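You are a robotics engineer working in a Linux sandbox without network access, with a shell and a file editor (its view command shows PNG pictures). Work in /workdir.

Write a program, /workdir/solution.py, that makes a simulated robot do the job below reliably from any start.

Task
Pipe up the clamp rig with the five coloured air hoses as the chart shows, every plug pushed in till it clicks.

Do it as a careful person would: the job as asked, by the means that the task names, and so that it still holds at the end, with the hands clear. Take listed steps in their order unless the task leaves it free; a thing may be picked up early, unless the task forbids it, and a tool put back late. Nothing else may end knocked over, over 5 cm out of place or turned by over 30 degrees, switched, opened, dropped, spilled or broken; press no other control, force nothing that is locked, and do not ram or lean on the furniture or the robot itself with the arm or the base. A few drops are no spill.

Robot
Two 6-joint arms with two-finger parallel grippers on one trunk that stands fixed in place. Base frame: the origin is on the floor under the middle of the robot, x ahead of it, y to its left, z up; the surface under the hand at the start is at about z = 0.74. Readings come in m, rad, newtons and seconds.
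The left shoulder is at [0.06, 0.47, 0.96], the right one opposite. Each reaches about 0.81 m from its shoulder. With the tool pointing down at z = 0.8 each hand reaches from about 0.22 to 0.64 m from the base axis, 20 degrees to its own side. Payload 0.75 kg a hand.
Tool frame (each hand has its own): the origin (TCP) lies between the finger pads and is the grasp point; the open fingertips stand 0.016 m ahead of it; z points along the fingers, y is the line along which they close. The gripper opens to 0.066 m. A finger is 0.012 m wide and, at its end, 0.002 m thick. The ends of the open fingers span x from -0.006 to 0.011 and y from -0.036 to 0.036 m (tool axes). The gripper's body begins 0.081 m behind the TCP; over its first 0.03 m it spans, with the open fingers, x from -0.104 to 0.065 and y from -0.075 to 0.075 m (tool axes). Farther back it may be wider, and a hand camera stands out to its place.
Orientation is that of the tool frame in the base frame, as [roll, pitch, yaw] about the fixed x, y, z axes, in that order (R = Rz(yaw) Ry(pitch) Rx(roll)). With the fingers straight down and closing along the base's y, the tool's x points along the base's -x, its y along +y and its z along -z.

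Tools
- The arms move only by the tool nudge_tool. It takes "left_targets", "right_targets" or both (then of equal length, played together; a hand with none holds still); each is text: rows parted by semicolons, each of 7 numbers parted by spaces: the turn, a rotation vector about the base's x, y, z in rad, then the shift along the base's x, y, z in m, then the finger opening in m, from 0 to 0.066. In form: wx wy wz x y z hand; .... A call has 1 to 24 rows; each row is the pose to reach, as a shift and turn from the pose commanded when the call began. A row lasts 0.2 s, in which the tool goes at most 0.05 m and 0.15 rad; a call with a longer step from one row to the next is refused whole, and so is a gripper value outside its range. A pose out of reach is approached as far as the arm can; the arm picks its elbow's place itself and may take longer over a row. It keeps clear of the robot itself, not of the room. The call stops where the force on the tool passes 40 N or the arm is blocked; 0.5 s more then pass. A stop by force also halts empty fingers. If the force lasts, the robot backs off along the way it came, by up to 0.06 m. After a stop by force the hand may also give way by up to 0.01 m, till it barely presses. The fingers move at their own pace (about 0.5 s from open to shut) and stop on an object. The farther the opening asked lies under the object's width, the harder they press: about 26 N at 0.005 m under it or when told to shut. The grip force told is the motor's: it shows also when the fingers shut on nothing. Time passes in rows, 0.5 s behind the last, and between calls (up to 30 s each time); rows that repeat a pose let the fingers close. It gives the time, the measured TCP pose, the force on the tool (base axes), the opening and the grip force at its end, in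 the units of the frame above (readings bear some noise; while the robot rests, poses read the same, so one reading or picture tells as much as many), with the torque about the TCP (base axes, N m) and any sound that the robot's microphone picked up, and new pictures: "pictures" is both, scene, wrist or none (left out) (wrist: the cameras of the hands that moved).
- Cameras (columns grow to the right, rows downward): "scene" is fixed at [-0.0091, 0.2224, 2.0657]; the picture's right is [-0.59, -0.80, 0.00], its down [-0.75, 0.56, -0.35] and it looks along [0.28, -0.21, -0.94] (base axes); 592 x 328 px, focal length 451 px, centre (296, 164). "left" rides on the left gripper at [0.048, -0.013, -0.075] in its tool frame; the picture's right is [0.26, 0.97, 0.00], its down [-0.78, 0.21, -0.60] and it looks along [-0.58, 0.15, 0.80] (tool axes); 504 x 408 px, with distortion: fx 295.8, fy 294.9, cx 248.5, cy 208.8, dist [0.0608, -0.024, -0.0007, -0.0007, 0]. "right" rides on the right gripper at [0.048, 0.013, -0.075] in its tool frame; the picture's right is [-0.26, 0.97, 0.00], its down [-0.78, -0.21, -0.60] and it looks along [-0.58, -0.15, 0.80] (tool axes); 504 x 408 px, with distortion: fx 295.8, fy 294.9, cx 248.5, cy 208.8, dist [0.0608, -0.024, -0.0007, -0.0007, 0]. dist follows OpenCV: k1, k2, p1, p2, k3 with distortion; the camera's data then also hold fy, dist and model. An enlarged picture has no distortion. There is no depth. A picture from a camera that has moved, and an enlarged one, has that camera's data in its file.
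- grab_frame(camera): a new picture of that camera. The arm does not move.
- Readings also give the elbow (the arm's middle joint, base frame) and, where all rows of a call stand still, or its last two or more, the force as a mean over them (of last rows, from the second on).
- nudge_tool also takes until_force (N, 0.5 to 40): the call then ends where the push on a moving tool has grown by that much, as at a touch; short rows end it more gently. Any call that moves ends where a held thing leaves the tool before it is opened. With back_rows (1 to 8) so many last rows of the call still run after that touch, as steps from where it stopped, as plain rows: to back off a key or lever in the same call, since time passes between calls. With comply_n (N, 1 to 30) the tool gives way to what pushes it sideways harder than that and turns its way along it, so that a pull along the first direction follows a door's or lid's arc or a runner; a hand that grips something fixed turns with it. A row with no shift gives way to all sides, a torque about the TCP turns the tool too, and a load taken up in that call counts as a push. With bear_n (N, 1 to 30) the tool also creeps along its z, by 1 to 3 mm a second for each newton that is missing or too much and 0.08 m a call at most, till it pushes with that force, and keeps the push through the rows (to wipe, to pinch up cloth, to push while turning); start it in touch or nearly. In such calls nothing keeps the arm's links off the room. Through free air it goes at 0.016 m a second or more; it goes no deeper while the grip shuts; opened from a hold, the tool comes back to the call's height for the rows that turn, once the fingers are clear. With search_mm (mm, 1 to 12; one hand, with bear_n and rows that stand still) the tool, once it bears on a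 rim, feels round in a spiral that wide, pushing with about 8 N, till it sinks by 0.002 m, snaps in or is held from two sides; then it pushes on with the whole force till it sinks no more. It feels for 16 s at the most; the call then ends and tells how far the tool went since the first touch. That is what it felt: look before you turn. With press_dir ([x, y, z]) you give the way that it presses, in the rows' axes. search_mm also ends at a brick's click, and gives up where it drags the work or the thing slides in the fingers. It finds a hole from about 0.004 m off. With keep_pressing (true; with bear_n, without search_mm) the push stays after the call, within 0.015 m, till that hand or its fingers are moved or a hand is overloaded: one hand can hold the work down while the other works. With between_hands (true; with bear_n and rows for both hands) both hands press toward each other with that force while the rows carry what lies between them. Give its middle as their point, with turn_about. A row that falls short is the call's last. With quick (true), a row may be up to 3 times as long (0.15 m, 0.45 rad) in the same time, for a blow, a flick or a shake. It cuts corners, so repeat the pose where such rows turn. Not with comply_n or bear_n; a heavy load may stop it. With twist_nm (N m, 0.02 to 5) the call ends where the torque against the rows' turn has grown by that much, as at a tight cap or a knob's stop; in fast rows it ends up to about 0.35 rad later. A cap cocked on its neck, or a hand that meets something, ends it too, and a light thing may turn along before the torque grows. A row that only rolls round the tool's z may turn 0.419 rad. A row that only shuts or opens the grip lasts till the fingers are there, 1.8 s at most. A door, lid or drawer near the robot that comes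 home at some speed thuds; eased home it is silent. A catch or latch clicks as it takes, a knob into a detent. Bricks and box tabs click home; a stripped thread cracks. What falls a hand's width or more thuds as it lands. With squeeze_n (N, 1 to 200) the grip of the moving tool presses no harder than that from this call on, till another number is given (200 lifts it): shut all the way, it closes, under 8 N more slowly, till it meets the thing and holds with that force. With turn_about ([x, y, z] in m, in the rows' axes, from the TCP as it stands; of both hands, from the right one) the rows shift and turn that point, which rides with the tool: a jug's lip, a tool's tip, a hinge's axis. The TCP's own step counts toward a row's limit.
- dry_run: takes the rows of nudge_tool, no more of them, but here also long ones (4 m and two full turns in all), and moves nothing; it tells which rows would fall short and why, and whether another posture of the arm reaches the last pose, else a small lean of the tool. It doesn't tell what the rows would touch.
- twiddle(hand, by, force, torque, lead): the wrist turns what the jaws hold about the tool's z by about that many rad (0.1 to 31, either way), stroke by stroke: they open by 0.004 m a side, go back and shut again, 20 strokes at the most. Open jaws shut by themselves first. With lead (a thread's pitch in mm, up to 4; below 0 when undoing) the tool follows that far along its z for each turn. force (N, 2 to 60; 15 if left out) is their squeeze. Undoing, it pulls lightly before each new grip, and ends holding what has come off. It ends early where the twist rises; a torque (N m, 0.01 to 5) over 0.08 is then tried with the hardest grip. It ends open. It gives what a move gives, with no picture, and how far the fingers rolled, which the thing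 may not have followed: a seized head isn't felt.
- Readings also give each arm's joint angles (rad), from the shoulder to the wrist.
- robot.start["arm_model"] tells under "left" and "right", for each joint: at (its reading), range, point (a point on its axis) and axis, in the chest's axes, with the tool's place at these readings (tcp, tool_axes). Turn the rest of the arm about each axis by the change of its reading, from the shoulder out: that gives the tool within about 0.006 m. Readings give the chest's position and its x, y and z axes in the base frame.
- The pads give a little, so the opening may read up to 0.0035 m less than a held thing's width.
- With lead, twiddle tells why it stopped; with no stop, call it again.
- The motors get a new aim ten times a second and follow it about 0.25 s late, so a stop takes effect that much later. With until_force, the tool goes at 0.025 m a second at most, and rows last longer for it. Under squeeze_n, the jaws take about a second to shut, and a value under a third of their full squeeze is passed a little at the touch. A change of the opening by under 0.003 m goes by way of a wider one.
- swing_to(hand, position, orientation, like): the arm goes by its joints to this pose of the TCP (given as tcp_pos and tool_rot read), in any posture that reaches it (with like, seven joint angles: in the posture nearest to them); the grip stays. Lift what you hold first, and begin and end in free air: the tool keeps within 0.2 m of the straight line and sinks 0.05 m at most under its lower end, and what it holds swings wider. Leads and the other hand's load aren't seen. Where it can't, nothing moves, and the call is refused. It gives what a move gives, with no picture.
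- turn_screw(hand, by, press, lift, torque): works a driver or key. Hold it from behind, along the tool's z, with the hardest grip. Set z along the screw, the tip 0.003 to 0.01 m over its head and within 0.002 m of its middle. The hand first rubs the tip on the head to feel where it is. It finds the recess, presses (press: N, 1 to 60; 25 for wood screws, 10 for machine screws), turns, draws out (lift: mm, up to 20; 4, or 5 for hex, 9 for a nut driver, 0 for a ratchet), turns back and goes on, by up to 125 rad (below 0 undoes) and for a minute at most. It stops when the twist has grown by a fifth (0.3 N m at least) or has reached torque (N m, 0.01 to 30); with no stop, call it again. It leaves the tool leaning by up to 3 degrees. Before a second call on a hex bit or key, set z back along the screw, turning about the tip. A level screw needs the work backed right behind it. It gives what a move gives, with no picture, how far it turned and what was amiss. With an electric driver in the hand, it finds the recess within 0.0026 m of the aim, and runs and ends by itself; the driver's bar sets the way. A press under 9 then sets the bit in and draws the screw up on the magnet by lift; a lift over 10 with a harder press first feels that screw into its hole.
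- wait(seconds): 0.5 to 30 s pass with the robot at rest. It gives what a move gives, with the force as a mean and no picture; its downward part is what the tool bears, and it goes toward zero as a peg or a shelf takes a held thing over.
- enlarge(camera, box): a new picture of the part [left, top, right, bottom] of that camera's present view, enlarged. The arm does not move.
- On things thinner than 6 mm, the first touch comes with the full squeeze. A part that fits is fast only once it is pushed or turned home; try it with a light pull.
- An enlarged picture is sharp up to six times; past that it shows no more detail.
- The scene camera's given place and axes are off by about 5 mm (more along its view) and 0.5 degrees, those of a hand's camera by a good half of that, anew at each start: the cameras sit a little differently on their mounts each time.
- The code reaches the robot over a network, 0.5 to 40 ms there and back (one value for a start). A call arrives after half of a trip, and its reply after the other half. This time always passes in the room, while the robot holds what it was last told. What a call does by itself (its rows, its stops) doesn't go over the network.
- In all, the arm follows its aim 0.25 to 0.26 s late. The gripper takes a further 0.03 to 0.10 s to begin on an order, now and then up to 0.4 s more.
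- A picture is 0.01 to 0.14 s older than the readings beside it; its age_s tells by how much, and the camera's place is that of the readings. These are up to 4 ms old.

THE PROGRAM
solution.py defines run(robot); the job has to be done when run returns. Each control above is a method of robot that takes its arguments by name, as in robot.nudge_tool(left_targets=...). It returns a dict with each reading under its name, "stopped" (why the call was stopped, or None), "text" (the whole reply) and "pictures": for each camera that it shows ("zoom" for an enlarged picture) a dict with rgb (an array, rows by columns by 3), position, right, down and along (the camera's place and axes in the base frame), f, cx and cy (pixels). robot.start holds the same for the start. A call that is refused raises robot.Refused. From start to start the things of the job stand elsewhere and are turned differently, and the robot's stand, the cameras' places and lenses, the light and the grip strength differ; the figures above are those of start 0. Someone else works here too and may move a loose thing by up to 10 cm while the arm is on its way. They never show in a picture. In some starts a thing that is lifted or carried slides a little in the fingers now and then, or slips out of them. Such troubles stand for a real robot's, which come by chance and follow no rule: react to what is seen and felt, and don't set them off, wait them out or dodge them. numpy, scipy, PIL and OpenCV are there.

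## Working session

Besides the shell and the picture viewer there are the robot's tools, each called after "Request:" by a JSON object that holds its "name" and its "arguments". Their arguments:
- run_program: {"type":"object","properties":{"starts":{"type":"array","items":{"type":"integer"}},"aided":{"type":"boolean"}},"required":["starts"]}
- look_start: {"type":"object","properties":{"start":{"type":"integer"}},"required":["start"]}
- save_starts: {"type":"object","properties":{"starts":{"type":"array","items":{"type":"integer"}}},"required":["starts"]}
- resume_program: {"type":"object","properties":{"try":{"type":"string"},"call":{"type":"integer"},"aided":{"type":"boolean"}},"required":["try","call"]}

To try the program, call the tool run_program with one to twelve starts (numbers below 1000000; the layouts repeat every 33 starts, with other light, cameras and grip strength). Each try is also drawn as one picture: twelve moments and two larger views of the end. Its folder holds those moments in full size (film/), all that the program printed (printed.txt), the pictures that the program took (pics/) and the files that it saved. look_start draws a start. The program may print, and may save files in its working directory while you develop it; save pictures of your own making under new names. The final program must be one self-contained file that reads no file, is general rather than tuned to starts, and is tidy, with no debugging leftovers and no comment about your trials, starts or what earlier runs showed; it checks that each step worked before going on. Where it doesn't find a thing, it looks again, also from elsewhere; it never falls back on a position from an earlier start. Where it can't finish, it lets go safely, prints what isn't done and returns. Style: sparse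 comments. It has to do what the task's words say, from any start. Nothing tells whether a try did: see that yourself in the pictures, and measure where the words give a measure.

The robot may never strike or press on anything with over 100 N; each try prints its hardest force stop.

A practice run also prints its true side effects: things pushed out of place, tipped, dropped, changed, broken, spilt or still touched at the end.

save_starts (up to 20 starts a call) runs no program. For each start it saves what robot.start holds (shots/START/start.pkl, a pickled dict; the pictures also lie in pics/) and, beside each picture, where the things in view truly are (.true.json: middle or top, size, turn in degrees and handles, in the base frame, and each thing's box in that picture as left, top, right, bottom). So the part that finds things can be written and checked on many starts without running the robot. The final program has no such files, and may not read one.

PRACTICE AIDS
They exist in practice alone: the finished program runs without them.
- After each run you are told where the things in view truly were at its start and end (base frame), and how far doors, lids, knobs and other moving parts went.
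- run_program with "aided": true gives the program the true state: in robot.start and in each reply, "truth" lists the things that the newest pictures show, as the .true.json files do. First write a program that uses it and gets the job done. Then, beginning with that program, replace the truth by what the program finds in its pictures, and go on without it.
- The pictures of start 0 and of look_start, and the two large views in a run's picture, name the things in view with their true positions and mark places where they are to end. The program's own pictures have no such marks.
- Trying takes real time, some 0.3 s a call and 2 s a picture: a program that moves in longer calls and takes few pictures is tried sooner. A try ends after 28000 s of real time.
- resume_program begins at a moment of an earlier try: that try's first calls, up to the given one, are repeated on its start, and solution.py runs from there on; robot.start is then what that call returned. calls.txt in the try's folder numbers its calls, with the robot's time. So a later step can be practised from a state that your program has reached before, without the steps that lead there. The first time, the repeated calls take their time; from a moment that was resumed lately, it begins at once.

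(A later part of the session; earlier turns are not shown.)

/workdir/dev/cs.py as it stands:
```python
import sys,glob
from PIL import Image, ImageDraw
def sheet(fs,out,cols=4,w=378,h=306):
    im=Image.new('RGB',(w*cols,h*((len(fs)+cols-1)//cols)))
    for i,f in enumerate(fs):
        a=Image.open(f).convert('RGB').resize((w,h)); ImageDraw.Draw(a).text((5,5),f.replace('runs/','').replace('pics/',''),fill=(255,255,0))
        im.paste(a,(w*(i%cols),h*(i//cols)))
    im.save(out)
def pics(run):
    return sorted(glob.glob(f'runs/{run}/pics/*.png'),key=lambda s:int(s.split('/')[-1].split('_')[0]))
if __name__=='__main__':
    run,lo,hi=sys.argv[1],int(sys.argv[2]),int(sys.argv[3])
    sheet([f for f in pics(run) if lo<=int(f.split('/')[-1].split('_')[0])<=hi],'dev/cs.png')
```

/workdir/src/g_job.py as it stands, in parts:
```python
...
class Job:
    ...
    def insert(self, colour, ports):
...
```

Request:
{"name": "run_program", "arguments": {"starts": [488,455,356,125,485,452,122,464,472,462], "aided": true}}

```text
start 488: the program ran to its end; ended at 329 s after 200 calls; force stops 1, the hardest at 40 N; side effects: ar red hose a is still touched; picture: runs/057_start488/film.png
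truly, at the start (base frame, m): red air hose middle [0.392, -0.213, 0.752]; red hose plug middle [0.293, -0.24, 0.748], turned 174.0 degrees; red hose plug middle [0.279, -0.201, 0.747], turned -157.0 degrees; blue air hose middle [0.522, 0.282, 0.744]; blue hose plug middle [0.411, 0.265, 0.747], turned 177.0 degrees; blue hose plug middle [0.413, 0.307, 0.747], turned 179.0 degrees; yellow air hose middle [0.42, -0.453, 0.744]; yellow hose plug middle [0.309, -0.442, 0.747], turned 164.0 degrees; yellow hose plug middle [0.32, -0.402, 0.747], turned 165.0 degrees; green air hose middle [0.365, 0.146, 0.744]; green hose plug middle [0.272, 0.095, 0.748], turned 160.0 degrees; green hose plug middle [0.287, 0.134, 0.747], turned 154.0 degrees; white air hose middle [0.285, -0.162, 0.749]; white hose plug middle [0.267, -0.053, 0.747], turned 81.0 degrees; white hose plug middle [0.309, -0.054, 0.748], turned 86.0 degrees; hose chart middle [0.688, 0.041, 0.873], turned -79.0 degrees
truly, at the end (base frame, m): red air hose middle [0.381, -0.262, 0.762]; red hose plug middle [0.272, -0.322, 0.777], turned -99.0 degrees; red hose plug middle [0.299, -0.158, 0.748], turned -41.0 degrees; blue air hose middle [0.522, 0.282, 0.744]; blue hose plug middle [0.411, 0.265, 0.747], turned 177.0 degrees; blue hose plug middle [0.413, 0.307, 0.747], turned 179.0 degrees; yellow air hose middle [0.42, -0.453, 0.744]; yellow hose plug middle [0.309, -0.442, 0.747], turned 164.0 degrees; yellow hose plug middle [0.32, -0.402, 0.747], turned 165.0 degrees; green air hose middle [0.365, 0.146, 0.744]; green hose plug middle [0.272, 0.095, 0.748], turned 160.0 degrees; green hose plug middle [0.287, 0.134, 0.747], turned 154.0 degrees; white air hose middle [0.292, -0.106, 0.747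]; white hose plug middle [0.31, 0.008, 0.748], turned 95.0 degrees

start 455: the program ran to its end; ended at 293 s after 193 calls; force stops 0; side effects: ar red hose a is still touched; picture: runs/057_start455/film.png
truly, at the start (base frame, m): red air hose middle [0.392, -0.213, 0.752]; red hose plug middle [0.293, -0.24, 0.748], turned 174.0 degrees; red hose plug middle [0.279, -0.201, 0.747], turned -157.0 degrees; blue air hose middle [0.522, 0.282, 0.744]; blue hose plug middle [0.411, 0.265, 0.747], turned 177.0 degrees; blue hose plug middle [0.413, 0.307, 0.747], turned 179.0 degrees; yellow air hose middle [0.42, -0.453, 0.744]; yellow hose plug middle [0.309, -0.442, 0.747], turned 164.0 degrees; yellow hose plug middle [0.32, -0.402, 0.747], turned 165.0 degrees; green air hose middle [0.365, 0.146, 0.744]; green hose plug middle [0.272, 0.095, 0.748], turned 160.0 degrees; green hose plug middle [0.287, 0.134, 0.747], turned 154.0 degrees; white air hose middle [0.285, -0.162, 0.749]; white hose plug middle [0.267, -0.053, 0.747], turned 81.0 degrees; white hose plug middle [0.309, -0.054, 0.748], turned 86.0 degrees; hose chart middle [0.688, 0.041, 0.873], turned -79.0 degrees
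truly, at the end (base frame, m): red air hose middle [0.381, -0.257, 0.761]; red hose plug middle [0.268, -0.292, 0.776], turned -104.0 degrees; blue air hose middle [0.522, 0.282, 0.744]; blue hose plug middle [0.411, 0.265, 0.747], turned 177.0 degrees; blue hose plug middle [0.413, 0.307, 0.747], turned 179.0 degrees; yellow air hose middle [0.42, -0.453, 0.744]; yellow hose plug middle [0.309, -0.442, 0.747], turned 164.0 degrees; yellow hose plug middle [0.32, -0.402, 0.747], turned 165.0 degrees; green air hose middle [0.365, 0.146, 0.744]; green hose plug middle [0.272, 0.095, 0.748], turned 160.0 degrees; green hose plug middle [0.287, 0.134, 0.747], turned 154.0 degrees

start 356: the program ran to its end; ended at 328 s after 221 calls; force stops 0; side effects: none; picture: runs/057_start356/film.png
truly, at the start (base frame, m): red air hose middle [0.392, -0.213, 0.752]; red hose plug middle [0.293, -0.24, 0.748], turned 174.0 degrees; red hose plug middle [0.279, -0.201, 0.747], turned -157.0 degrees; blue air hose middle [0.522, 0.282, 0.744]; blue hose plug middle [0.411, 0.265, 0.747], turned 177.0 degrees; blue hose plug middle [0.413, 0.307, 0.747], turned 179.0 degrees; yellow air hose middle [0.42, -0.453, 0.744]; yellow hose plug middle [0.309, -0.442, 0.747], turned 164.0 degrees; yellow hose plug middle [0.32, -0.402, 0.747], turned 165.0 degrees; green air hose middle [0.365, 0.146, 0.744]; green hose plug middle [0.272, 0.095, 0.748], turned 160.0 degrees; green hose plug middle [0.287, 0.134, 0.747], turned 154.0 degrees; white air hose middle [0.285, -0.162, 0.749]; white hose plug middle [0.267, -0.053, 0.747], turned 81.0 degrees; white hose plug middle [0.309, -0.054, 0.748], turned 86.0 degrees; hose chart middle [0.688, 0.041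, 0.873], turned -79.0 degrees
truly, at the end (base frame, m): red air hose middle [0.505, 0.032, 0.908]; red hose plug middle [0.518, 0.011, 0.8], turned 16.0 degrees; red hose plug middle [0.518, 0.095, 0.81], turned -65.0 degrees; blue air hose middle [0.522, 0.282, 0.744]; blue hose plug middle [0.411, 0.265, 0.747], turned 177.0 degrees; blue hose plug middle [0.413, 0.307, 0.747], turned 179.0 degrees; yellow air hose middle [0.42, -0.453, 0.744]; yellow hose plug middle [0.308, -0.442, 0.747], turned 164.0 degrees; yellow hose plug middle [0.319, -0.404, 0.747], turned 167.0 degrees; green air hose middle [0.365, 0.146, 0.744]; green hose plug middle [0.272, 0.095, 0.748], turned 160.0 degrees; green hose plug middle [0.287, 0.134, 0.747], turned 154.0 degrees; white air hose middle [0.281, -0.095, 0.744]; white hose plug middle [0.268, 0.022, 0.748], turned -132.0 degrees; white hose plug middle [0.348, -0.001, 0.748], turned 136.0 degrees

start 125: the program ran to its end; ended at 335 s after 228 calls; force stops 0; side effects: none; picture: runs/057_start125/film.png
truly, at the start (base frame, m): red air hose middle [0.392, -0.213, 0.752]; red hose plug middle [0.293, -0.24, 0.748], turned 174.0 degrees; red hose plug middle [0.279, -0.201, 0.747], turned -157.0 degrees; blue air hose middle [0.522, 0.282, 0.744]; blue hose plug middle [0.411, 0.265, 0.747], turned 177.0 degrees; blue hose plug middle [0.413, 0.307, 0.747], turned 179.0 degrees; yellow air hose middle [0.42, -0.453, 0.744]; yellow hose plug middle [0.309, -0.442, 0.747], turned 164.0 degrees; yellow hose plug middle [0.32, -0.402, 0.747], turned 165.0 degrees; green air hose middle [0.365, 0.146, 0.744]; green hose plug middle [0.272, 0.095, 0.748], turned 160.0 degrees; green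 hose plug middle [0.287, 0.134, 0.747], turned 154.0 degrees; white air hose middle [0.285, -0.162, 0.749]; white hose plug middle [0.267, -0.053, 0.747], turned 81.0 degrees; white hose plug middle [0.309, -0.054, 0.748], turned 86.0 degrees; hose chart middle [0.688, 0.041, 0.873], turned -79.0 degrees
truly, at the end (base frame, m): red air hose middle [0.539, 0.051, 0.906]; red hose plug middle [0.518, 0.095, 0.811], turned 79.0 degrees; red hose plug middle [0.518, 0.011, 0.8], turned 30.0 degrees; blue air hose middle [0.522, 0.282, 0.744]; blue hose plug middle [0.411, 0.265, 0.747], turned 177.0 degrees; blue hose plug middle [0.413, 0.307, 0.747], turned 179.0 degrees; yellow air hose middle [0.42, -0.453, 0.744]; yellow hose plug middle [0.309, -0.442, 0.747], turned 164.0 degrees; yellow hose plug middle [0.32, -0.402, 0.747], turned 164.0 degrees; green air hose middle [0.365, 0.146, 0.744]; green hose plug middle [0.272, 0.095, 0.748], turned 160.0 degrees; green hose plug middle [0.287, 0.134, 0.747], turned 154.0 degrees; white air hose middle [0.278, -0.095, 0.744]; white hose plug middle [0.271, 0.021, 0.747], turned -165.0 degrees; white hose plug middle [0.346, -0.001, 0.748], turned 134.0 degrees

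start 485: the program ran to its end; ended at 214 s after 147 calls; force stops 0; side effects: ar red hose a on the floor; ar red hose b on the floor; picture: runs/057_start485/film.png
truly, at the start (base frame, m): red air hose middle [0.43, -0.159, 0.785]; red hose plug middle [0.37, -0.237, 0.748], turned 38.0 degrees; red hose plug middle [0.345, -0.203, 0.748], turned -140.0 degrees; blue air hose middle [0.516, 0.388, 0.744]; blue hose plug middle [0.418, 0.336, 0.747], turned -141.0 degrees; yellow air hose middle [0.518, -0.344, 0.744]; yellow hose plug middle [0.439, -0.424, 0.747], turned -145.0 degrees; yellow hose plug middle [0.415, -0.389, 0.747], turned -144.0 degrees; green air hose middle [0.495, 0.265, 0.744]; green hose plug middle [0.411, 0.191, 0.747], turned -151.0 degrees; green hose plug middle [0.39, 0.228, 0.747], turned -149.0 degrees; white air hose middle [0.367, -0.011, 0.744]; white hose plug middle [0.32, 0.091, 0.747], turned 103.0 degrees; white hose plug middle [0.361, 0.101, 0.747], turned 105.0 degrees
truly, at the end (base frame, m): red air hose middle [0.202, -0.417, 0.014]; red hose plug middle [0.136, -0.319, 0.012], turned 50.0 degrees; blue air hose middle [0.516, 0.388, 0.744]; yellow air hose middle [0.518, -0.344, 0.744]; yellow hose plug middle [0.439, -0.424, 0.747], turned -145.0 degrees; yellow hose plug middle [0.415, -0.389, 0.747], turned -144.0 degrees; green air hose middle [0.495, 0.265, 0.744]; green hose plug middle [0.39, 0.228, 0.747], turned -149.0 degrees; white air hose middle [0.367, -0.011, 0.744]; white hose plug middle [0.32, 0.091, 0.747], turned 103.0 degrees; white hose plug middle [0.361, 0.101, 0.747], turned 105.0 degrees

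start 452: the program ran to its end; ended at 353 s after 232 calls; force stops 0; side effects: none; picture: runs/057_start452/film.png
truly, at the start (base frame, m): red air hose middle [0.43, -0.159, 0.785]; red hose plug middle [0.37, -0.237, 0.748], turned 38.0 degrees; red hose plug middle [0.345, -0.203, 0.748], turned -140.0 degrees; blue air hose middle [0.516, 0.388, 0.744]; blue hose plug middle [0.444, 0.303, 0.747], turned -142.0 degrees; blue hose plug middle [0.418, 0.336, 0.747], turned -141.0 degrees; yellow air hose middle [0.518, -0.344, 0.744]; yellow hose plug middle [0.439, -0.424, 0.747], turned -145.0 degrees; yellow hose plug middle [0.415, -0.389, 0.747], turned -144.0 degrees; green air hose middle [0.495, 0.265, 0.744]; green hose plug middle [0.411, 0.191, 0.747], turned -151.0 degrees; green hose plug middle [0.39, 0.228, 0.747], turned -149.0 degrees; white air hose middle [0.367, -0.011, 0.744]; white hose plug middle [0.32, 0.091, 0.747], turned 103.0 degrees; white hose plug middle [0.361, 0.101, 0.747], turned 105.0 degrees
truly, at the end (base frame, m): red air hose middle [0.594, 0.06, 0.892]; red hose plug middle [0.568, 0.011, 0.8], turned -37.0 degrees; red hose plug middle [0.567, 0.095, 0.81], turned -114.0 degrees; blue air hose middle [0.516, 0.388, 0.744]; blue hose plug middle [0.444, 0.303, 0.747], turned -142.0 degrees; blue hose plug middle [0.418, 0.336, 0.747], turned -141.0 degrees; yellow air hose middle [0.518, -0.344, 0.744]; yellow hose plug middle [0.439, -0.424, 0.747], turned -145.0 degrees; yellow hose plug middle [0.415, -0.389, 0.747], turned -144.0 degrees; green air hose middle [0.495, 0.265, 0.744]; green hose plug middle [0.411, 0.191, 0.747], turned -151.0 degrees; green hose plug middle [0.39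, 0.228, 0.747], turned -149.0 degrees; white air hose middle [0.367, -0.011, 0.744]; white hose plug middle [0.32, 0.091, 0.747], turned 103.0 degrees; white hose plug middle [0.361, 0.101, 0.747], turned 105.0 degrees

start 122: the program ran to its end; ended at 330 s after 231 calls; force stops 0; side effects: none; picture: runs/057_start122/film.png
truly, at the start (base frame, m): red air hose middle [0.43, -0.159, 0.785]; red hose plug middle [0.37, -0.237, 0.748], turned 38.0 degrees; red hose plug middle [0.345, -0.203, 0.748], turned -140.0 degrees; blue air hose middle [0.516, 0.388, 0.744]; blue hose plug middle [0.444, 0.303, 0.747], turned -142.0 degrees; blue hose plug middle [0.418, 0.336, 0.747], turned -141.0 degrees; yellow air hose middle [0.518, -0.344, 0.744]; yellow hose plug middle [0.439, -0.424, 0.747], turned -145.0 degrees; yellow hose plug middle [0.415, -0.389, 0.747], turned -144.0 degrees; green air hose middle [0.495, 0.265, 0.744]; green hose plug middle [0.411, 0.191, 0.747], turned -151.0 degrees; green hose plug middle [0.39, 0.228, 0.747], turned -149.0 degrees; white air hose middle [0.367, -0.011, 0.744]; white hose plug middle [0.32, 0.091, 0.747], turned 103.0 degrees; white hose plug middle [0.361, 0.101, 0.747], turned 105.0 degrees
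truly, at the end (base frame, m): red air hose middle [0.557, 0.029, 0.898]; red hose plug middle [0.568, 0.095, 0.81], turned 70.0 degrees; red hose plug middle [0.568, 0.012, 0.8], turned 59.0 degrees; blue air hose middle [0.516, 0.388, 0.744]; blue hose plug middle [0.444, 0.303, 0.747], turned -142.0 degrees; blue hose plug middle [0.418, 0.336, 0.747], turned -141.0 degrees; yellow air hose middle [0.516, -0.337, 0.744]; yellow hose plug middle [0.439, -0.424, 0.747], turned -143.0 degrees; yellow hose plug middle [0.4, -0.352, 0.747], turned -159.0 degrees; green air hose middle [0.495, 0.265, 0.744]; green hose plug middle [0.411, 0.191, 0.747], turned -151.0 degrees; green hose plug middle [0.39, 0.228, 0.747], turned -149.0 degrees; white air hose middle [0.367, -0.011, 0.744]; white hose plug middle [0.32, 0.091, 0.747], turned 103.0 degrees; white hose plug middle [0.361, 0.101, 0.747], turned 105.0 degrees

start 464: the program ran to its end; ended at 412 s after 273 calls; force stops 0; side effects: none; picture: runs/057_start464/film.png
truly, at the start (base frame, m): red air hose middle [0.404, -0.198, 0.784]; red hose plug middle [0.341, -0.266, 0.748], turned 147.0 degrees; red hose plug middle [0.316, -0.233, 0.748], turned 147.0 degrees; blue air hose middle [0.421, 0.245, 0.744]; blue hose plug middle [0.32, 0.292, 0.747], turned 144.0 degrees; blue hose plug middle [0.344, 0.326, 0.747], turned 144.0 degrees; yellow air hose middle [0.526, -0.375, 0.744]; yellow hose plug middle [0.439, -0.446, 0.747], turned -152.0 degrees; yellow hose plug middle [0.419, -0.409, 0.747], turned -151.0 degrees; green air hose middle [0.417, 0.131, 0.753]; green hose plug middle [0.308, 0.113, 0.748], turned -13.0 degrees; green hose plug middle [0.315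, 0.155, 0.747], turned 172.0 degrees; white air hose middle [0.267, -0.142, 0.744]; white hose plug middle [0.263, -0.03, 0.747], turned 81.0 degrees; white hose plug middle [0.304, -0.037, 0.747], turned 81.0 degrees; hose chart middle [0.687, -0.024, 0.873], turned -87.0 degrees
truly, at the end (base frame, m): red air hose middle [0.476, 0.032, 0.891]; red hose plug middle [0.518, 0.011, 0.8], turned -9.0 degrees; red hose plug middle [0.517, 0.096, 0.811], turned 80.0 degrees; blue air hose middle [0.421, 0.245, 0.744]; blue hose plug middle [0.32, 0.292, 0.747], turned 144.0 degrees; blue hose plug middle [0.344, 0.326, 0.747], turned 144.0 degrees; yellow air hose middle [0.526, -0.375, 0.744]; yellow hose plug middle [0.439, -0.446, 0.747], turned -152.0 degrees; yellow hose plug middle [0.419, -0.409, 0.747], turned -151.0 degrees; green air hose middle [0.417, 0.131, 0.753]; green hose plug middle [0.308, 0.113, 0.748], turned -13.0 degrees; green hose plug middle [0.315, 0.155, 0.747], turned 172.0 degrees; white air hose middle [0.267, -0.142, 0.744]; white hose plug middle [0.263, -0.03, 0.747], turned 81.0 degrees; white hose plug middle [0.304, -0.037, 0.747], turned 81.0 degrees

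start 472: the program ran to its end; ended at 469 s after 275 calls; force stops 0; side effects: none; picture: runs/057_start472/film.png
truly, at the start (base frame, m): red air hose middle [0.354, -0.262, 0.745]; red hose plug middle [0.323, -0.231, 0.748], turned 33.0 degrees; red hose plug middle [0.301, -0.198, 0.748], turned -143.0 degrees; blue air hose middle [0.404, 0.253, 0.751]; blue hose plug middle [0.331, 0.335, 0.748], turned -58.0 degrees; blue hose plug middle [0.347, 0.347, 0.747], turned 134.0 degrees; yellow air hose middle [0.534, -0.408, 0.744]; yellow hose plug middle [0.433, -0.458, 0.747], turned -165.0 degrees; yellow hose plug middle [0.422, -0.417, 0.747], turned -164.0 degrees; green air hose middle [0.376, 0.249, 0.746]; green hose plug middle [0.301, 0.168, 0.748], turned 131.0 degrees; green hose plug middle [0.283, 0.189, 0.748], turned 145.0 degrees; white air hose middle [0.281, -0.169, 0.744]; white hose plug middle [0.269, -0.085, 0.747], turned 79.0 degrees; white hose plug middle [0.31, -0.094, 0.747], turned 83.0 degrees; hose chart middle [0.751, -0.164, 0.873], turned -87.0 degrees
truly, at the end (base frame, m): red air hose middle [0.583, 0.023, 0.791]; red hose plug middle [0.529, 0.046, 0.772], turned 78.0 degrees; blue air hose middle [0.404, 0.253, 0.751]; blue hose plug middle [0.347, 0.347, 0.747], turned 134.0 degrees; yellow air hose middle [0.534, -0.408, 0.744]; yellow hose plug middle [0.433, -0.458, 0.747], turned -165.0 degrees; yellow hose plug middle [0.422, -0.417, 0.747], turned -164.0 degrees; green air hose middle [0.376, 0.249, 0.746]; green hose plug middle [0.301, 0.168, 0.748], turned 131.0 degrees; green hose plug middle [0.283, 0.189, 0.748], turned 145.0 degrees; white air hose middle [0.281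, -0.169, 0.744]; white hose plug middle [0.269, -0.085, 0.747], turned 79.0 degrees; white hose plug middle [0.31, -0.094, 0.747], turned 85.0 degrees; hose chart middle [0.751, -0.164, 0.873], turned -87.0 degrees

start 462: the program ran to its end; ended at 221 s after 163 calls; force stops 0; side effects: none; picture: runs/057_start462/film.png
truly, at the start (base frame, m): red air hose middle [0.536, -0.268, 0.744]; red hose plug middle [0.44, -0.326, 0.748], turned -154.0 degrees; red hose plug middle [0.425, -0.287, 0.747], turned -158.0 degrees; blue air hose middle [0.496, 0.279, 0.744]; blue hose plug middle [0.389, 0.312, 0.747], turned 151.0 degrees; blue hose plug middle [0.409, 0.349, 0.747], turned 153.0 degrees; yellow air hose middle [0.399, -0.344, 0.744]; yellow hose plug middle [0.295, -0.336, 0.747], turned -180.0 degrees; yellow hose plug middle [0.296, -0.294, 0.748], turned 178.0 degrees; green air hose middle [0.418, 0.157, 0.744]; green hose plug middle [0.305, 0.174, 0.747], turned 146.0 degrees; green hose plug middle [0.329, 0.209, 0.747], turned 144.0 degrees; white air hose middle [0.271, -0.177, 0.744]; white hose plug middle [0.25, -0.067, 0.747], turned 89.0 degrees; white hose plug middle [0.292, -0.067, 0.747], turned 91.0 degrees
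truly, at the end (base frame, m): red air hose middle [0.523, 0.048, 0.914]; red hose plug middle [0.518, 0.011, 0.8], turned 64.0 degrees; red hose plug middle [0.518, 0.095, 0.81], turned -99.0 degrees; blue air hose middle [0.496, 0.279, 0.744]; blue hose plug middle [0.389, 0.312, 0.747], turned 151.0 degrees; blue hose plug middle [0.409, 0.349, 0.747], turned 153.0 degrees; yellow air hose middle [0.399, -0.344, 0.744]; yellow hose plug middle [0.295, -0.336, 0.747], turned 180.0 degrees; yellow hose plug middle [0.296, -0.294, 0.748], turned 178.0 degrees; green air hose middle [0.418, 0.157, 0.744]; green hose plug middle [0.305, 0.174, 0.747], turned 146.0 degrees; green hose plug middle [0.329, 0.209, 0.747], turned 144.0 degrees; white air hose middle [0.271, -0.177, 0.744]; white hose plug middle [0.25, -0.067, 0.747], turned 89.0 degrees; white hose plug middle [0.292, -0.067, 0.747], turned 91.0 degrees
```

```bash
cd /workdir; for d in runs/057*; do echo "== $d"; grep -E " take |SLID |SLANT|PRINT|share|DONE|FAILED|ENOUGH|PUT|DRAW_OFF|reply" $d/log.txt | cut -c1-170 | head -22; done
```

```text
== runs/057_start122
[50]  take right side [ 0.07 -0.17  0.98] 63.0
[61]  SLID [ 385.7 -354.8  779.5] [9.1, 4.1, -4.1]
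[63] PRINT red hose: the plug in the right hand has to be laid down better
[69]  PUT right tcp [ 438.5 -377.8  847.9] [([0.404, -0.397, 0.771], 120), ([0.357, -0.284, 0.75], 97)]
[94]  take right side [0.28 0.36 0.89] 80.0
[104] PRINT red hose: the plug in the right hand has to be laid down better
[110]  PUT right tcp [ 423.5 -387.3  856. ] [([0.408, -0.415, 0.752], 105), ([0.393, -0.301, 0.749], 94)]
[135]  take right side [0.03 0.   1.  ] 50.0
[153]  take left side [-0.25  0.96 -0.08] 50.0
[163]  share [('right', 'P', np.float64(-157.1)), ('left', 'S', np.float64(123.3))]
[181]    reply nudge_tool None ['heard: snap']
[186]  share [('left', 'S', np.float64(123.3))]
[225]    reply nudge_tool None ['heard: snap']
[230] DONE red
== runs/057_start125
[50]  DRAW_OFF white [ 307.  -191.4  748.5]
[54]  take right side [0.17 0.   0.98] 50.0
[67]  SLID [266.3   0.4 779.3] [-3.4, -7.5, 3.4]
[70]  take right side [-0.17  0.01  0.98] 50.0
[72] PRINT red hose: the white plug is no longer where it was
[100]  take right side [-0.08 -0.01  1.  ] 63.0
[112]  SLID [ 291.3 -294.1  780.8] [6.0, 4.2, -4.2]
[114] PRINT red hose: the plug in the right hand has to be laid down better
[120]  PUT right tcp [ 339.  -349.5  847.5] [([0.322, -0.312, 0.748], 90), ([0.29, -0.349, 0.748], 92)]
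[145]  take right side [0.03 0.   1.  ] 50.0
[163]  take left side [-0.    0.99 -0.16] 50.0
[173]  share [('right', 'P', np.float64(-158.5)), ('left', 'S', np.float64(115.4))]
[191]    reply nudge_tool None ['heard: snap']
[196]  share [('left', 'S', np.float64(115.4))]
[222]    reply nudge_tool None ['heard: snap']
[227] DONE red
== runs/057_start356
[50]  DRAW_OFF white [ 309.  -189.3  747.2]
[54]  take right side [0.17 0.02 0.98] 50.0
[67]  SLID [268.2   3.2 780.1] [-4.3, -7.4, 3.6]
[70]  take right side [-0.17 -0.03  0.98] 50.0
[72] PRINT red hose: the white plug is no longer where it was
[100]  take right side [ 0.04 -0.17  0.98] 63.0
[111]  SLID [ 308.5 -353.8  777.9] [8.0, 3.8, -4.2]
[113] PRINT red hose: the plug in the right hand has to be laid down better
[119]  PUT right tcp [ 338.7 -371.4  844.6] [([0.288, -0.382, 0.748], 91), ([0.308, -0.263, 0.749], 93)]
[144]  take right side [-0.04 -0.01  1.  ] 50.0
[162]  take left side [-0.16  0.94  0.3 ] 56.0
[172]  share [('right', 'P', np.float64(-158.5)), ('left', 'S', np.float64(120.6))]
[189]    reply nudge_tool None ['heard: snap']
[194]  share [('left', 'S', np.float64(120.6))]
[215]    reply nudge_tool None ['heard: snap']
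[220] DONE red
== runs/057_start452
[50]  take right side [-0.11 -0.08  0.99] 63.0
[58] PRINT red hose: the plug in the right hand is not held
[65]  PUT right tcp [ 314.9 -149.9  843.8] [([0.329, -0.261, 0.752], 105), ([0.277, -0.215, 0.75], 97)]
[90]  take right side [-0.08  0.27  0.96] 63.0
[99] PRINT red hose: the plug in the right hand is not held
[106]  PUT right tcp [ 329.2 -194.2  844.4] [([0.336, -0.269, 0.749], 93)]
[131]  take right side [-0.01  0.04  1.  ] 50.0
[158]  take left side [-0.86  0.51  0.07] 50.0
[173]  share [('right', 'P', np.float64(-117.1)), ('left', 'S', np.float64(168.4))]
[190]    reply nudge_tool None ['heard: snap']
[195]  share [('left', 'S', np.float64(168.4))]
[226]    reply nudge_tool None ['heard: snap']
[231] DONE red
== runs/057_start455
[50]  DRAW_OFF white [ 308.  -192.1  749.2]
[54]  take right side [-0.17  0.01  0.98] 50.0
[66]  SLID [305.2   1.5 781.3] [-2.4, -6.1, 5.2]
[69]  take right side [0.17 0.01 0.98] 50.0
[71] PRINT red hose: the white plug is no longer where it was
[99]  take right side [ 0.02 -0.17  0.98] 63.0
[109] PRINT red hose: the plug in the right hand has to be laid down better
[115]  PUT right tcp [ 344.4 -350.2  845.9] [([0.268, -0.297, 0.748], 90), ([0.3, -0.161, 0.748], 88)]
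[140]  take right side [-0.03 -0.2   0.98] 56.0
[142]   SLANT changed 56.0 58.9
[150] PRINT red hose: the plug in the right hand has to be laid down better
[156]  PUT right tcp [ 353.3 -350.4  843.1] [([0.271, -0.292, 0.748], 90)]
[181]  take right side [-0.14  0.31  0.94] 80.0
[192] PRINT red hose: the plug in the right hand has to be laid down better
[192] ENOUGH
== runs/057_start462
[50]  take right side [-0.1  -0.03  0.99] 50.0
[75]  take left side [-0.49  0.85  0.2 ] 50.0
[86]  share [('right', 'P', np.float64(-113.2)), ('left', 'S', np.float64(111.9))]
[107]    reply nudge_tool None ['heard: snap']
[112]  share [('left', 'S', np.float64(111.9))]
[142] PRINT red hose: the plug in the left hand didn't click into port S
[147]  PUT left tcp [494.9 167.9 882.9] [([0.518, 0.011, 0.8], 2), ([0.518, 0.095, 0.812], 1)]
[147]  take left side [-0.45  0.89  0.  ] 50.0
[157]    reply nudge_tool None ['heard: snap']
[162] DONE red
== runs/057_start464
[50]  take right side [-0.12  0.13  0.98] 63.0
[60]   SLANT changed 63.0 65.9
[69]  SLID [ 337.9 -382.5  779.9] [6.0, 4.8, -4.7]
[71] PRINT red hose: the plug in the right hand has to be laid down better
[77]  PUT right tcp [ 369.9 -377.4  849.3] [([0.328, -0.382, 0.75], 97), ([0.327, -0.287, 0.75], 98)]
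[102]  take right side [0.09 0.01 1.  ] 50.0
[110] PRINT red hose: the plug in the right hand is not held
[117]  PUT right tcp [ 400.9 -404.2  832.6] [([0.316, -0.393, 0.75], 98), ([0.307, -0.307, 0.749], 96)]
[142]  take right side [ 0.04 -0.02  1.  ] 50.0
[150] PRINT red hose: the plug in the right hand is not held
[157]  PUT right tcp [ 352.2 -337.3  830.4] [([0.247, -0.317, 0.749], 95), ([0.262, -0.286, 0.75], 99)]
[182]  take right side [-0.03  0.02  1.  ] 50.0
[208]  take left side [-0.04  0.91 -0.41] 50.0
[218]  share [('right', 'P', np.float64(-158.8)), ('left', 'S', np.float64(115.5))]
[242]    reply nudge_tool None ['heard: snap']
[247]  share [('left', 'S', np.float64(115.5))]
[267]    reply nudge_tool None ['heard: snap']
[272] DONE red
== runs/057_start472
[48]  take right side [ 0.04 -0.18  0.98] 63.0
[60]  SLID [ 344.8 -339.8  778.8] [8.1, 2.6, -6.0]
[62] PRINT red hose: the plug in the right hand has to be laid down better
[68]  PUT right tcp [ 367.6 -329.1  850.2] [([0.323, -0.352, 0.748], 90), ([0.308, -0.313, 0.747], 90)]
[93]  take right side [-0.08 -0.03  1.  ] 50.0
[136]  take left side [-0.62  0.33  0.71] 56.0
[145] PRINT red hose: the plug in the left hand is not held
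[150]  PUT left tcp [255.5 -28.7 998.5] [([0.238, -0.071, 0.935], 67), ([0.294, -0.06, 1.125], 62)]
[188]  take left side [-0.69  0.55  0.47] 63.0
[198]  share [('right', 'P', np.float64(-113.6)), ('left', 'S', np.float64(156.2))]
[247]    reply nudge_tool None ['heard: snap']
[252]  share [('left', 'S', np.float64(156.2))]
[271] PRINT red hose: the plug in the left hand is not held
[272]    reply nudge_tool stopped in row 1 (left hand): the held thing left the tool; the commanded pose is now the measured one ['stopped in row 1 (left hand): the held 
[274] PRINT red hose: a move was stopped: stopped in row 1 (left hand): the held thing left the tool; the commanded pose is now the measured one
[274] ENOUGH
== runs/057_start485
[50]  take right side [ 0.04 -0.19  0.98] 63.0
[61]  SLID [ 384.3 -354.   779. ] [9.5, 3.0, -5.0]
[63] PRINT red hose: the plug in the right hand has to be laid down better
[69]  PUT right tcp [ 375.8 -376.6  852.2] [([0.343, -0.407, 0.752], 104), ([0.314, -0.253, 0.749], 94)]
[94]  take right side [0.13 0.18 0.98] 63.0
[104] PRINT red hose: the plug in the right hand has to be laid down better
[110]  PUT right tcp [ 319.7 -350.9  845.1] [([0.286, -0.391, 0.752], 104), ([0.249, -0.281, 0.74], 83)]
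[135]  take right side [0.12 0.16 0.98] 56.0
[143] PRINT red hose: the plug in the right hand is not held
[144]    reply nudge_tool stopped in row 6 (right hand): the held thing left the tool; the commanded pose is now the measured one ['stopped in row 6 (right hand): the hel
[145]    reply swing_to None ['heard: thud, thud']
[146] PRINT red hose: a move was stopped: stopped in row 6 (right hand): the held thing left the tool; the commanded pose is now the measured one
[146] ENOUGH
== runs/057_start488
[50]  DRAW_OFF white [ 308.  -190.   745.9]
[54]  take right side [-0.17 -0.1   0.98] 56.0
[64]    reply nudge_tool stopped in row 1 (right hand): the force on the tool passed its limit at 40 N (the readings are from after the stop); the commanded pose is now t
[66] PRINT red hose: a move was stopped: stopped in row 1 (right hand): the force on the tool passed its limit at 40 N (the readings are from after the stop); the command
[96]  DRAW_OFF white [ 308.2 -190.1  750.6]
[100]  take right side [-0.17 -0.    0.98] 50.0
[113]  SLID [308.4   5.8 779.2] [-3.2, -5.0, 4.0]
[116]  take right side [0.17 0.01 0.98] 50.0
[118] PRINT red hose: the white plug is no longer where it was
[146]  take right side [-0.12 -0.02  0.99] 63.0
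[157] PRINT red hose: the plug in the right hand has to be laid down better
[163]  PUT right tcp [ 347.7 -349.9  847.2] [([0.273, -0.321, 0.748], 90), ([0.299, -0.157, 0.748], 88)]
[188]  take right side [-0.02 -0.21  0.98] 56.0
[190]   SLANT changed 56.0 58.9
[199] PRINT red hose: the plug in the right hand has to be laid down better
[199] ENOUGH
```

```bash
cd /workdir; python3 - <<'E'
import sys; sys.path.insert(0,'dev')
from cs import sheet,pics
n=lambda f:int(f.split('/')[-1].split('_')[0])
fs=[f for f in pics('057_start485') if 58<=n(f)<=100][:12]
sheet(fs,'dev/cs.png',4)
E
```

```text
(no output)
```

View /workdir/dev/cs.png

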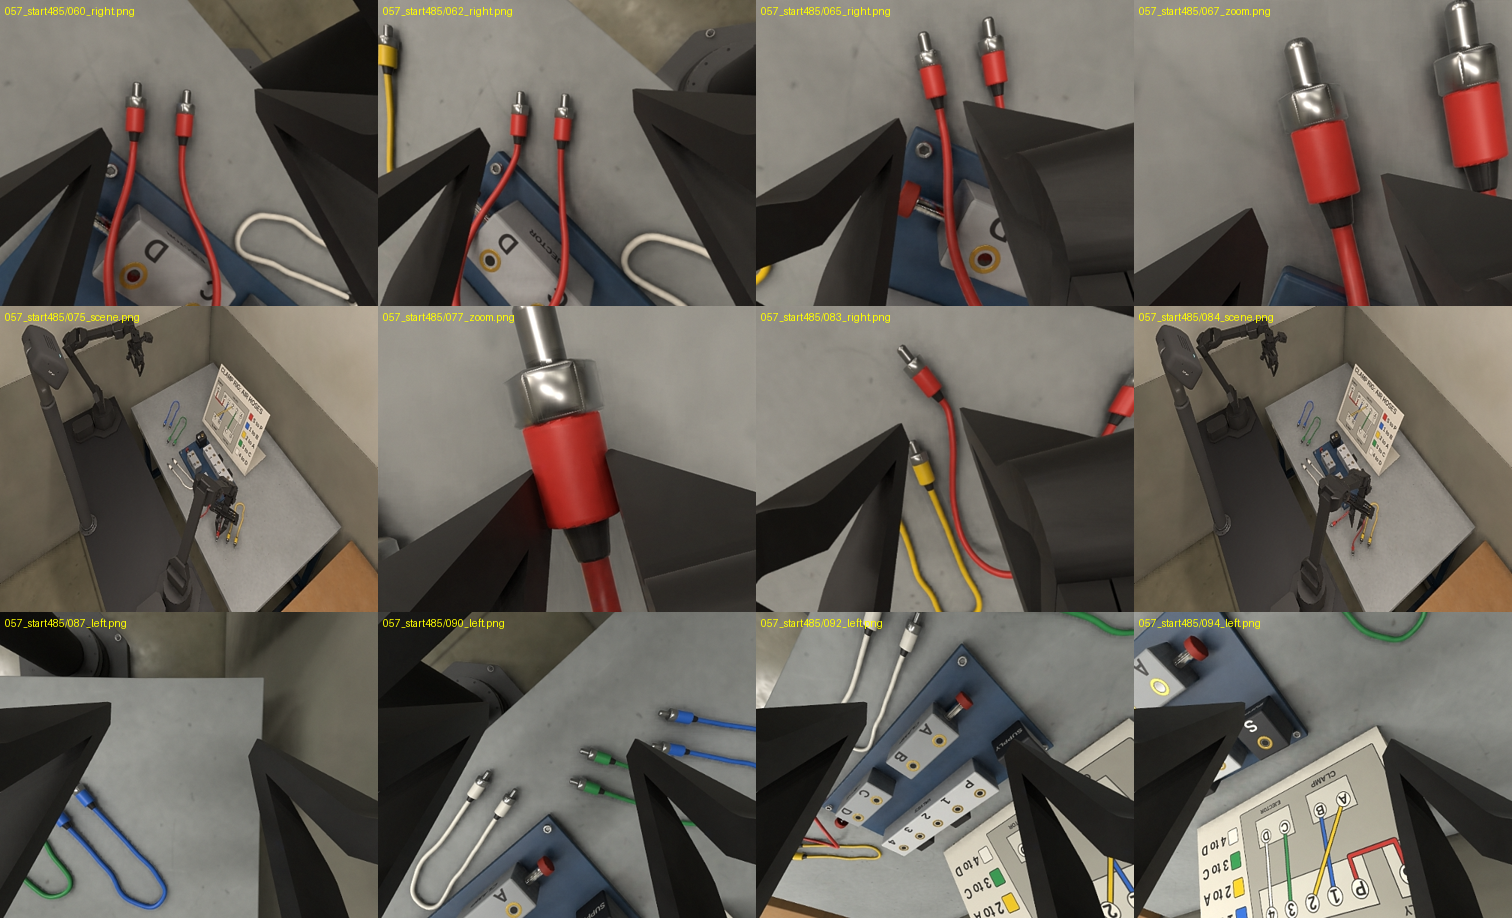

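```bash
cd /workdir; for d in runs/057_start{452,464,485,472}; do echo "== $d"; grep -B7 -A3 "is not held$" $d/log.txt | grep -vE "==|tip |cost" | cut -c1-190; done; grep -n "EMPTY\b.*=\|HOLD_RANGE.*=" src/*.py | head -3; grep -n "def check_grip" -A8 src/c_motion.py;  grep -n "def close_in" -A25 src/c_motion.py; sed -n '/\[54\]/,/\[66\]/p' runs/057_start488/log.txt | cut -c1-190
```

```text
== runs/057_start452
[46]   find red 1 | [ 345.8 -205.7  753.9] tilt 94 az -144 s=0.61 err [ 0.8 -2.7  5.9] ttilt 90 | [462.4  88.1 783.1] tilt 139 az 4 s=0.33 err [117.4 291.1  35.1] ttilt 90 | [ 525.4 -130.3  
[50]   find red 2 | [ 347.3 -207.5  745.5] tilt 84 az -144 s=0.65 err [ 2.3 -4.5 -2.5] ttilt 90 | [ 372.8 -240.8  746.9] tilt 82 az -143 s=0.61 err [ 2.8 -3.8 -1.1] ttilt 90
[50]  take right side [-0.11 -0.08  0.99] 63.0
[52]   refind [ 346.8 -206.9  748.2] tilt 86 az -146 s=0.63 err [ 1.8 -3.9  0.2] ttilt 90 moved [-0.7  0.5  2.1]
[54]   refind [ 347.3 -208.1  747.9] tilt 87 az -142 s=0.70 err [ 2.3 -5.1 -0.1] ttilt 90 moved [ 0.5 -1.2 -0.4]
[57]   close_in [ 0.1 -0.8 -0.5] [ 0.  1.  1.  0. -1. -0.]
[58] PRINT red hose: the plug in the right hand is not held
[58]  put_down right 4.9
[65]  PUT right tcp [ 314.9 -149.9  843.8] [([0.329, -0.261, 0.752], 105), ([0.277, -0.215, 0.75], 97)]
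--
[86]   find red 1 | [786.3 231.7 845. ] tilt 86 az 42 s=0.22 err [457.3 492.7  93. ] ttilt 105 | [793.1 180.  851.2] tilt 81 az -38 s=0.17 err [464.1 441.   99.2] ttilt 105 | [792.1 207.2 85
[90]   find red 2 | [ 331.  -265.6  753.6] tilt 103 az -110 s=0.69 err [ 2.  -4.6  1.6] ttilt 105 | [ 464.3 -221.5  776.8] tilt 115 az -7 s=0.28 err [135.3  39.5  24.8] ttilt 105 | [ 273.4 -
[90]  take right side [-0.08  0.27  0.96] 63.0
[92]   refind [ 331.  -264.4  753.8] tilt 103 az -110 s=0.66 err [ 2.  -3.4  1.8] ttilt 105 moved [-0.   1.3  0. ]
[94]   refind [ 330.6 -265.2  752.8] tilt 102 az -110 s=0.73 err [ 1.6 -4.2  0.8] ttilt 105 moved [-0.4 -0.8 -1. ]
[98]   close_in [ 0.1 -1.  -0.1] [-1.  0.  1. -1. -1.  1.]
[99] PRINT red hose: the plug in the right hand is not held
[99]  put_down right 4.9
[106]  PUT right tcp [ 329.2 -194.2  844.4] [([0.336, -0.269, 0.749], 93)]
== runs/057_start464
[98]   find red 1 | [764.4 217.3 817.9] tilt 58 az 72 s=0.20 err [437.4 504.3  67.9] ttilt 98 | [742.7 168.4 836.1] tilt 83 az -48 s=0.16 err [415.7 455.4  86.1] ttilt 98
[102]   find red 2 | [ 319.9 -383.3  752. ] tilt 96 az -177 s=0.62 err [-8.1 -1.3  2. ] ttilt 97 | [ 321.5 -291.1  755.2] tilt 109 az 171 s=0.30 err [-5.5 -4.1  5.2] ttilt 98 | [ 394.3 -217.
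[102]  take right side [0.09 0.01 1.  ] 50.0
[104]   refind [ 320.2 -382.3  752.3] tilt 96 az -176 s=0.64 err [-7.8 -0.3  2.3] ttilt 97 moved [ 0.3  1.2 -0.1]
[106]   refind [ 319.9 -382.3  752.4] tilt 95 az -176 s=0.75 err [-8.1 -0.3  2.4] ttilt 97 moved [-0.3  0.   0.1]
[109]   close_in [-0.  -0.4  1.1] [ 1.  0.  1. -0. -1.  0.]
[110] PRINT red hose: the plug in the right hand is not held
[110]  put_down right 4.2
[117]  PUT right tcp [ 400.9 -404.2  832.6] [([0.316, -0.393, 0.75], 98), ([0.307, -0.307, 0.749], 96)]
--
[138]   find red 1 | [ 401.7 -228.4  722.3] tilt 36 az -106 s=0.29 err [ 94.7  78.6 -26.7] ttilt 96
[142]   find red 2 | [ 307.6 -393.8  753.1] tilt 93 az 179 s=0.62 err [-8.4 -0.8  3.1] ttilt 98 | [ 300.7 -308.   751.1] tilt 92 az 156 s=0.62 err [-6.3 -1.   2.1] ttilt 96 | [ 401.  -221.  
[142]  take right side [ 0.04 -0.02  1.  ] 50.0
[144]   refind [ 301.4 -307.1  751.9] tilt 93 az 157 s=0.67 err [-5.6 -0.1  2.9] ttilt 96 moved [0.8 1.  0.9]
[146]   refind [ 300.6 -306.7  750.9] tilt 93 az 157 s=0.77 err [-6.4  0.3  1.9] ttilt 96 moved [-0.8  0.4 -0.9]
[149]   close_in [-0.3 -0.2  0.2] [ 1.  1.  1.  1. -1. -1.]
[150] PRINT red hose: the plug in the right hand is not held
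[150]  put_down right 4.8
[157]  PUT right tcp [ 352.2 -337.3  830.4] [([0.247, -0.317, 0.749], 95), ([0.262, -0.286, 0.75], 99)]
== runs/057_start485
[131]   find red 1 | [ 451.5 -230.   735.2] tilt 34 az -72 s=0.32 err [202.5  51.   -4.8] ttilt 83 | [ 450.6 -196.7  858.6] tilt 148 az 88 s=0.20 err [201.6  84.3 118.6] ttilt 83
[135]   find red 2 | [ 286.8 -394.9  752.3] tilt 102 az -126 s=0.70 err [ 0.8 -3.9  0.3] ttilt 104
[135]  take right side [0.12 0.16 0.98] 56.0
[137]   refind [ 287.4 -394.   753.9] tilt 102 az -126 s=0.71 err [ 1.4 -3.   1.9] ttilt 104 moved [0.6 0.8 1.7]
[139]   refind [ 287.  -394.2  753.3] tilt 102 az -126 s=0.77 err [ 1.  -3.2  1.3] ttilt 104 moved [-0.4 -0.1 -0.6]
[142]   close_in [-0.1 -0.3 -0.7] [-1.  1.  1. -1. -1.  1.]
[143] PRINT red hose: the plug in the right hand is not held
[143]  put_down right 4.0
[144]    reply nudge_tool stopped in row 6 (right hand): the held thing left the tool; the commanded pose is now the measured one ['stopped in row 6 (right hand): the held thing left the too
== runs/057_start472
[136]   find red 2 | [252.7 -90.2 932.8] tilt 68 az -144 s=0.47 err [ 6.7 -2.2  0.8] ttilt 71
[136]   hanging [253.  -90.6 933.2] tilt 69 az -141 s=0.47 err [ 7.  -2.6  1.2] ttilt 71
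[136]  take left side [-0.62  0.33  0.71] 56.0
[138]   refind [250.  -86.7 934.8] tilt 69 az -144 s=0.60 err [4.  1.3 2.8] ttilt 71 moved [-3.1  3.9  1.6]
[140]   refind [250.2 -87.4 932.3] tilt 69 az -144 s=0.62 err [5.2 2.6 3.3] ttilt 73 moved [ 0.2 -0.7 -2.6]
[144]   close_in [-2.   0.  -0.2] [ 0.  1. -1. -0. -1.  0.]
[145] PRINT red hose: the plug in the left hand is not held
[145]  put_down left 0.0
[150]  PUT left tcp [255.5 -28.7 998.5] [([0.238, -0.071, 0.935], 67), ([0.294, -0.06, 1.125], 62)]
--
[271] PRINT red hose: the plug in the left hand is not held
[271]  put_down left 0.0
[272]    reply nudge_tool stopped in row 1 (left hand): the held thing left the tool; the commanded pose is now the measured one ['stopped in row 1 (left hand): the held thing left the tool;
src/c_motion.py:5:EMPTY, HOLD_RANGE = 0.0015, (0.0105, 0.0195)
141:    def check_grip(self):
142-        if not HOLD_RANGE[0] < self.width < HOLD_RANGE[1]:
143-            raise BadGrip(self, "is not held")
144-
145-    def sight(self, q=None):
146-        """What the camera covers at these joint angles, without a new picture."""
147-        view = copy.copy(self.lens)
148-        view.q, view.key = self.read() if q is None else q, None
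149-        return view
124:    def close_in(self, p, R):
125-        """Goes on to a pose close ahead by steps in which no joint turns back; returns by how much it is missed."""
126-        weights, force = np.array([1, 1, 1, 0.03, 0.03, 0.03]), np.array(self.reading("force"))
127-        for share in (0.6, 0.9, 0.9):
128-            p1, R1 = self.pose()
129-            if norm(p - p1) < 0.0012 or norm(self.reading("force") - force) > 14:
130-                break
131-            J = weights[:, None] * jacobian(self.hand, self.read() + self.error[:6]) * self.way
132-            goal = share * weights * np.r_[p - p1, turn_of(R @ R1.T)]
133-            steps = nnls(np.vstack([J, 0.01 * np.eye(6)]), np.r_[goal, np.zeros(6)])[0]
134-            self.station.play({self: [self.command + self.way * steps]})
135-        return norm(p - self.pose()[0])
136-
137-    def stay(self, opening, rows=2):
138-        self.opening = opening
139-        return self.station.nudge({self: ";".join([f"0 0 0 0 0 0 {opening:.4f}"] * rows)})
140-
141-    def check_grip(self):
142-        if not HOLD_RANGE[0] < self.width < HOLD_RANGE[1]:
143-            raise BadGrip(self, "is not held")
144-
145-    def sight(self, q=None):
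146-        """What the camera covers at these joint angles, without a new picture."""
147-        view = copy.copy(self.lens)
148-        view.q, view.key = self.read() if q is None else q, None
149-        return view
[54]   find white 2 | [305.1 -52.8 750.7] tilt 95 az 93 s=0.48 err [-3.9  1.2  2.7] ttilt 90 | [263.6 -51.5 750.7] tilt 96 az 92 s=0.46 err [-3.4  1.5  3.7] ttilt 90 | [261.6 -56.6 727.8] ti
[54]   cost None
[54]  take right side [-0.17 -0.1   0.98] 56.0
[57]   refind [307.1 -54.1 747.3] tilt 90 az 89 s=0.60 err [-1.9 -0.1 -0.7] ttilt 90 moved [ 1.8 -0.7 -1.4]
[59]   refind [306.9 -53.  747.6] tilt 88 az 89 s=0.62 err [-2.1  1.  -0.4] ttilt 90 moved [-0.2  1.1  0.3]
[63]   close_in [ 1.9  1.6 -1.3] [ 1.  1. -1.  1. -1. -1.]
[64]    reply nudge_tool stopped in row 1 (right hand): the force on the tool passed its limit at 40 N (the readings are from after the stop); the commanded pose is now the measured one ['st
[66] PRINT red hose: a move was stopped: stopped in row 1 (right hand): the force on the tool passed its limit at 40 N (the readings are from after the stop); the commanded pose is now the m
```

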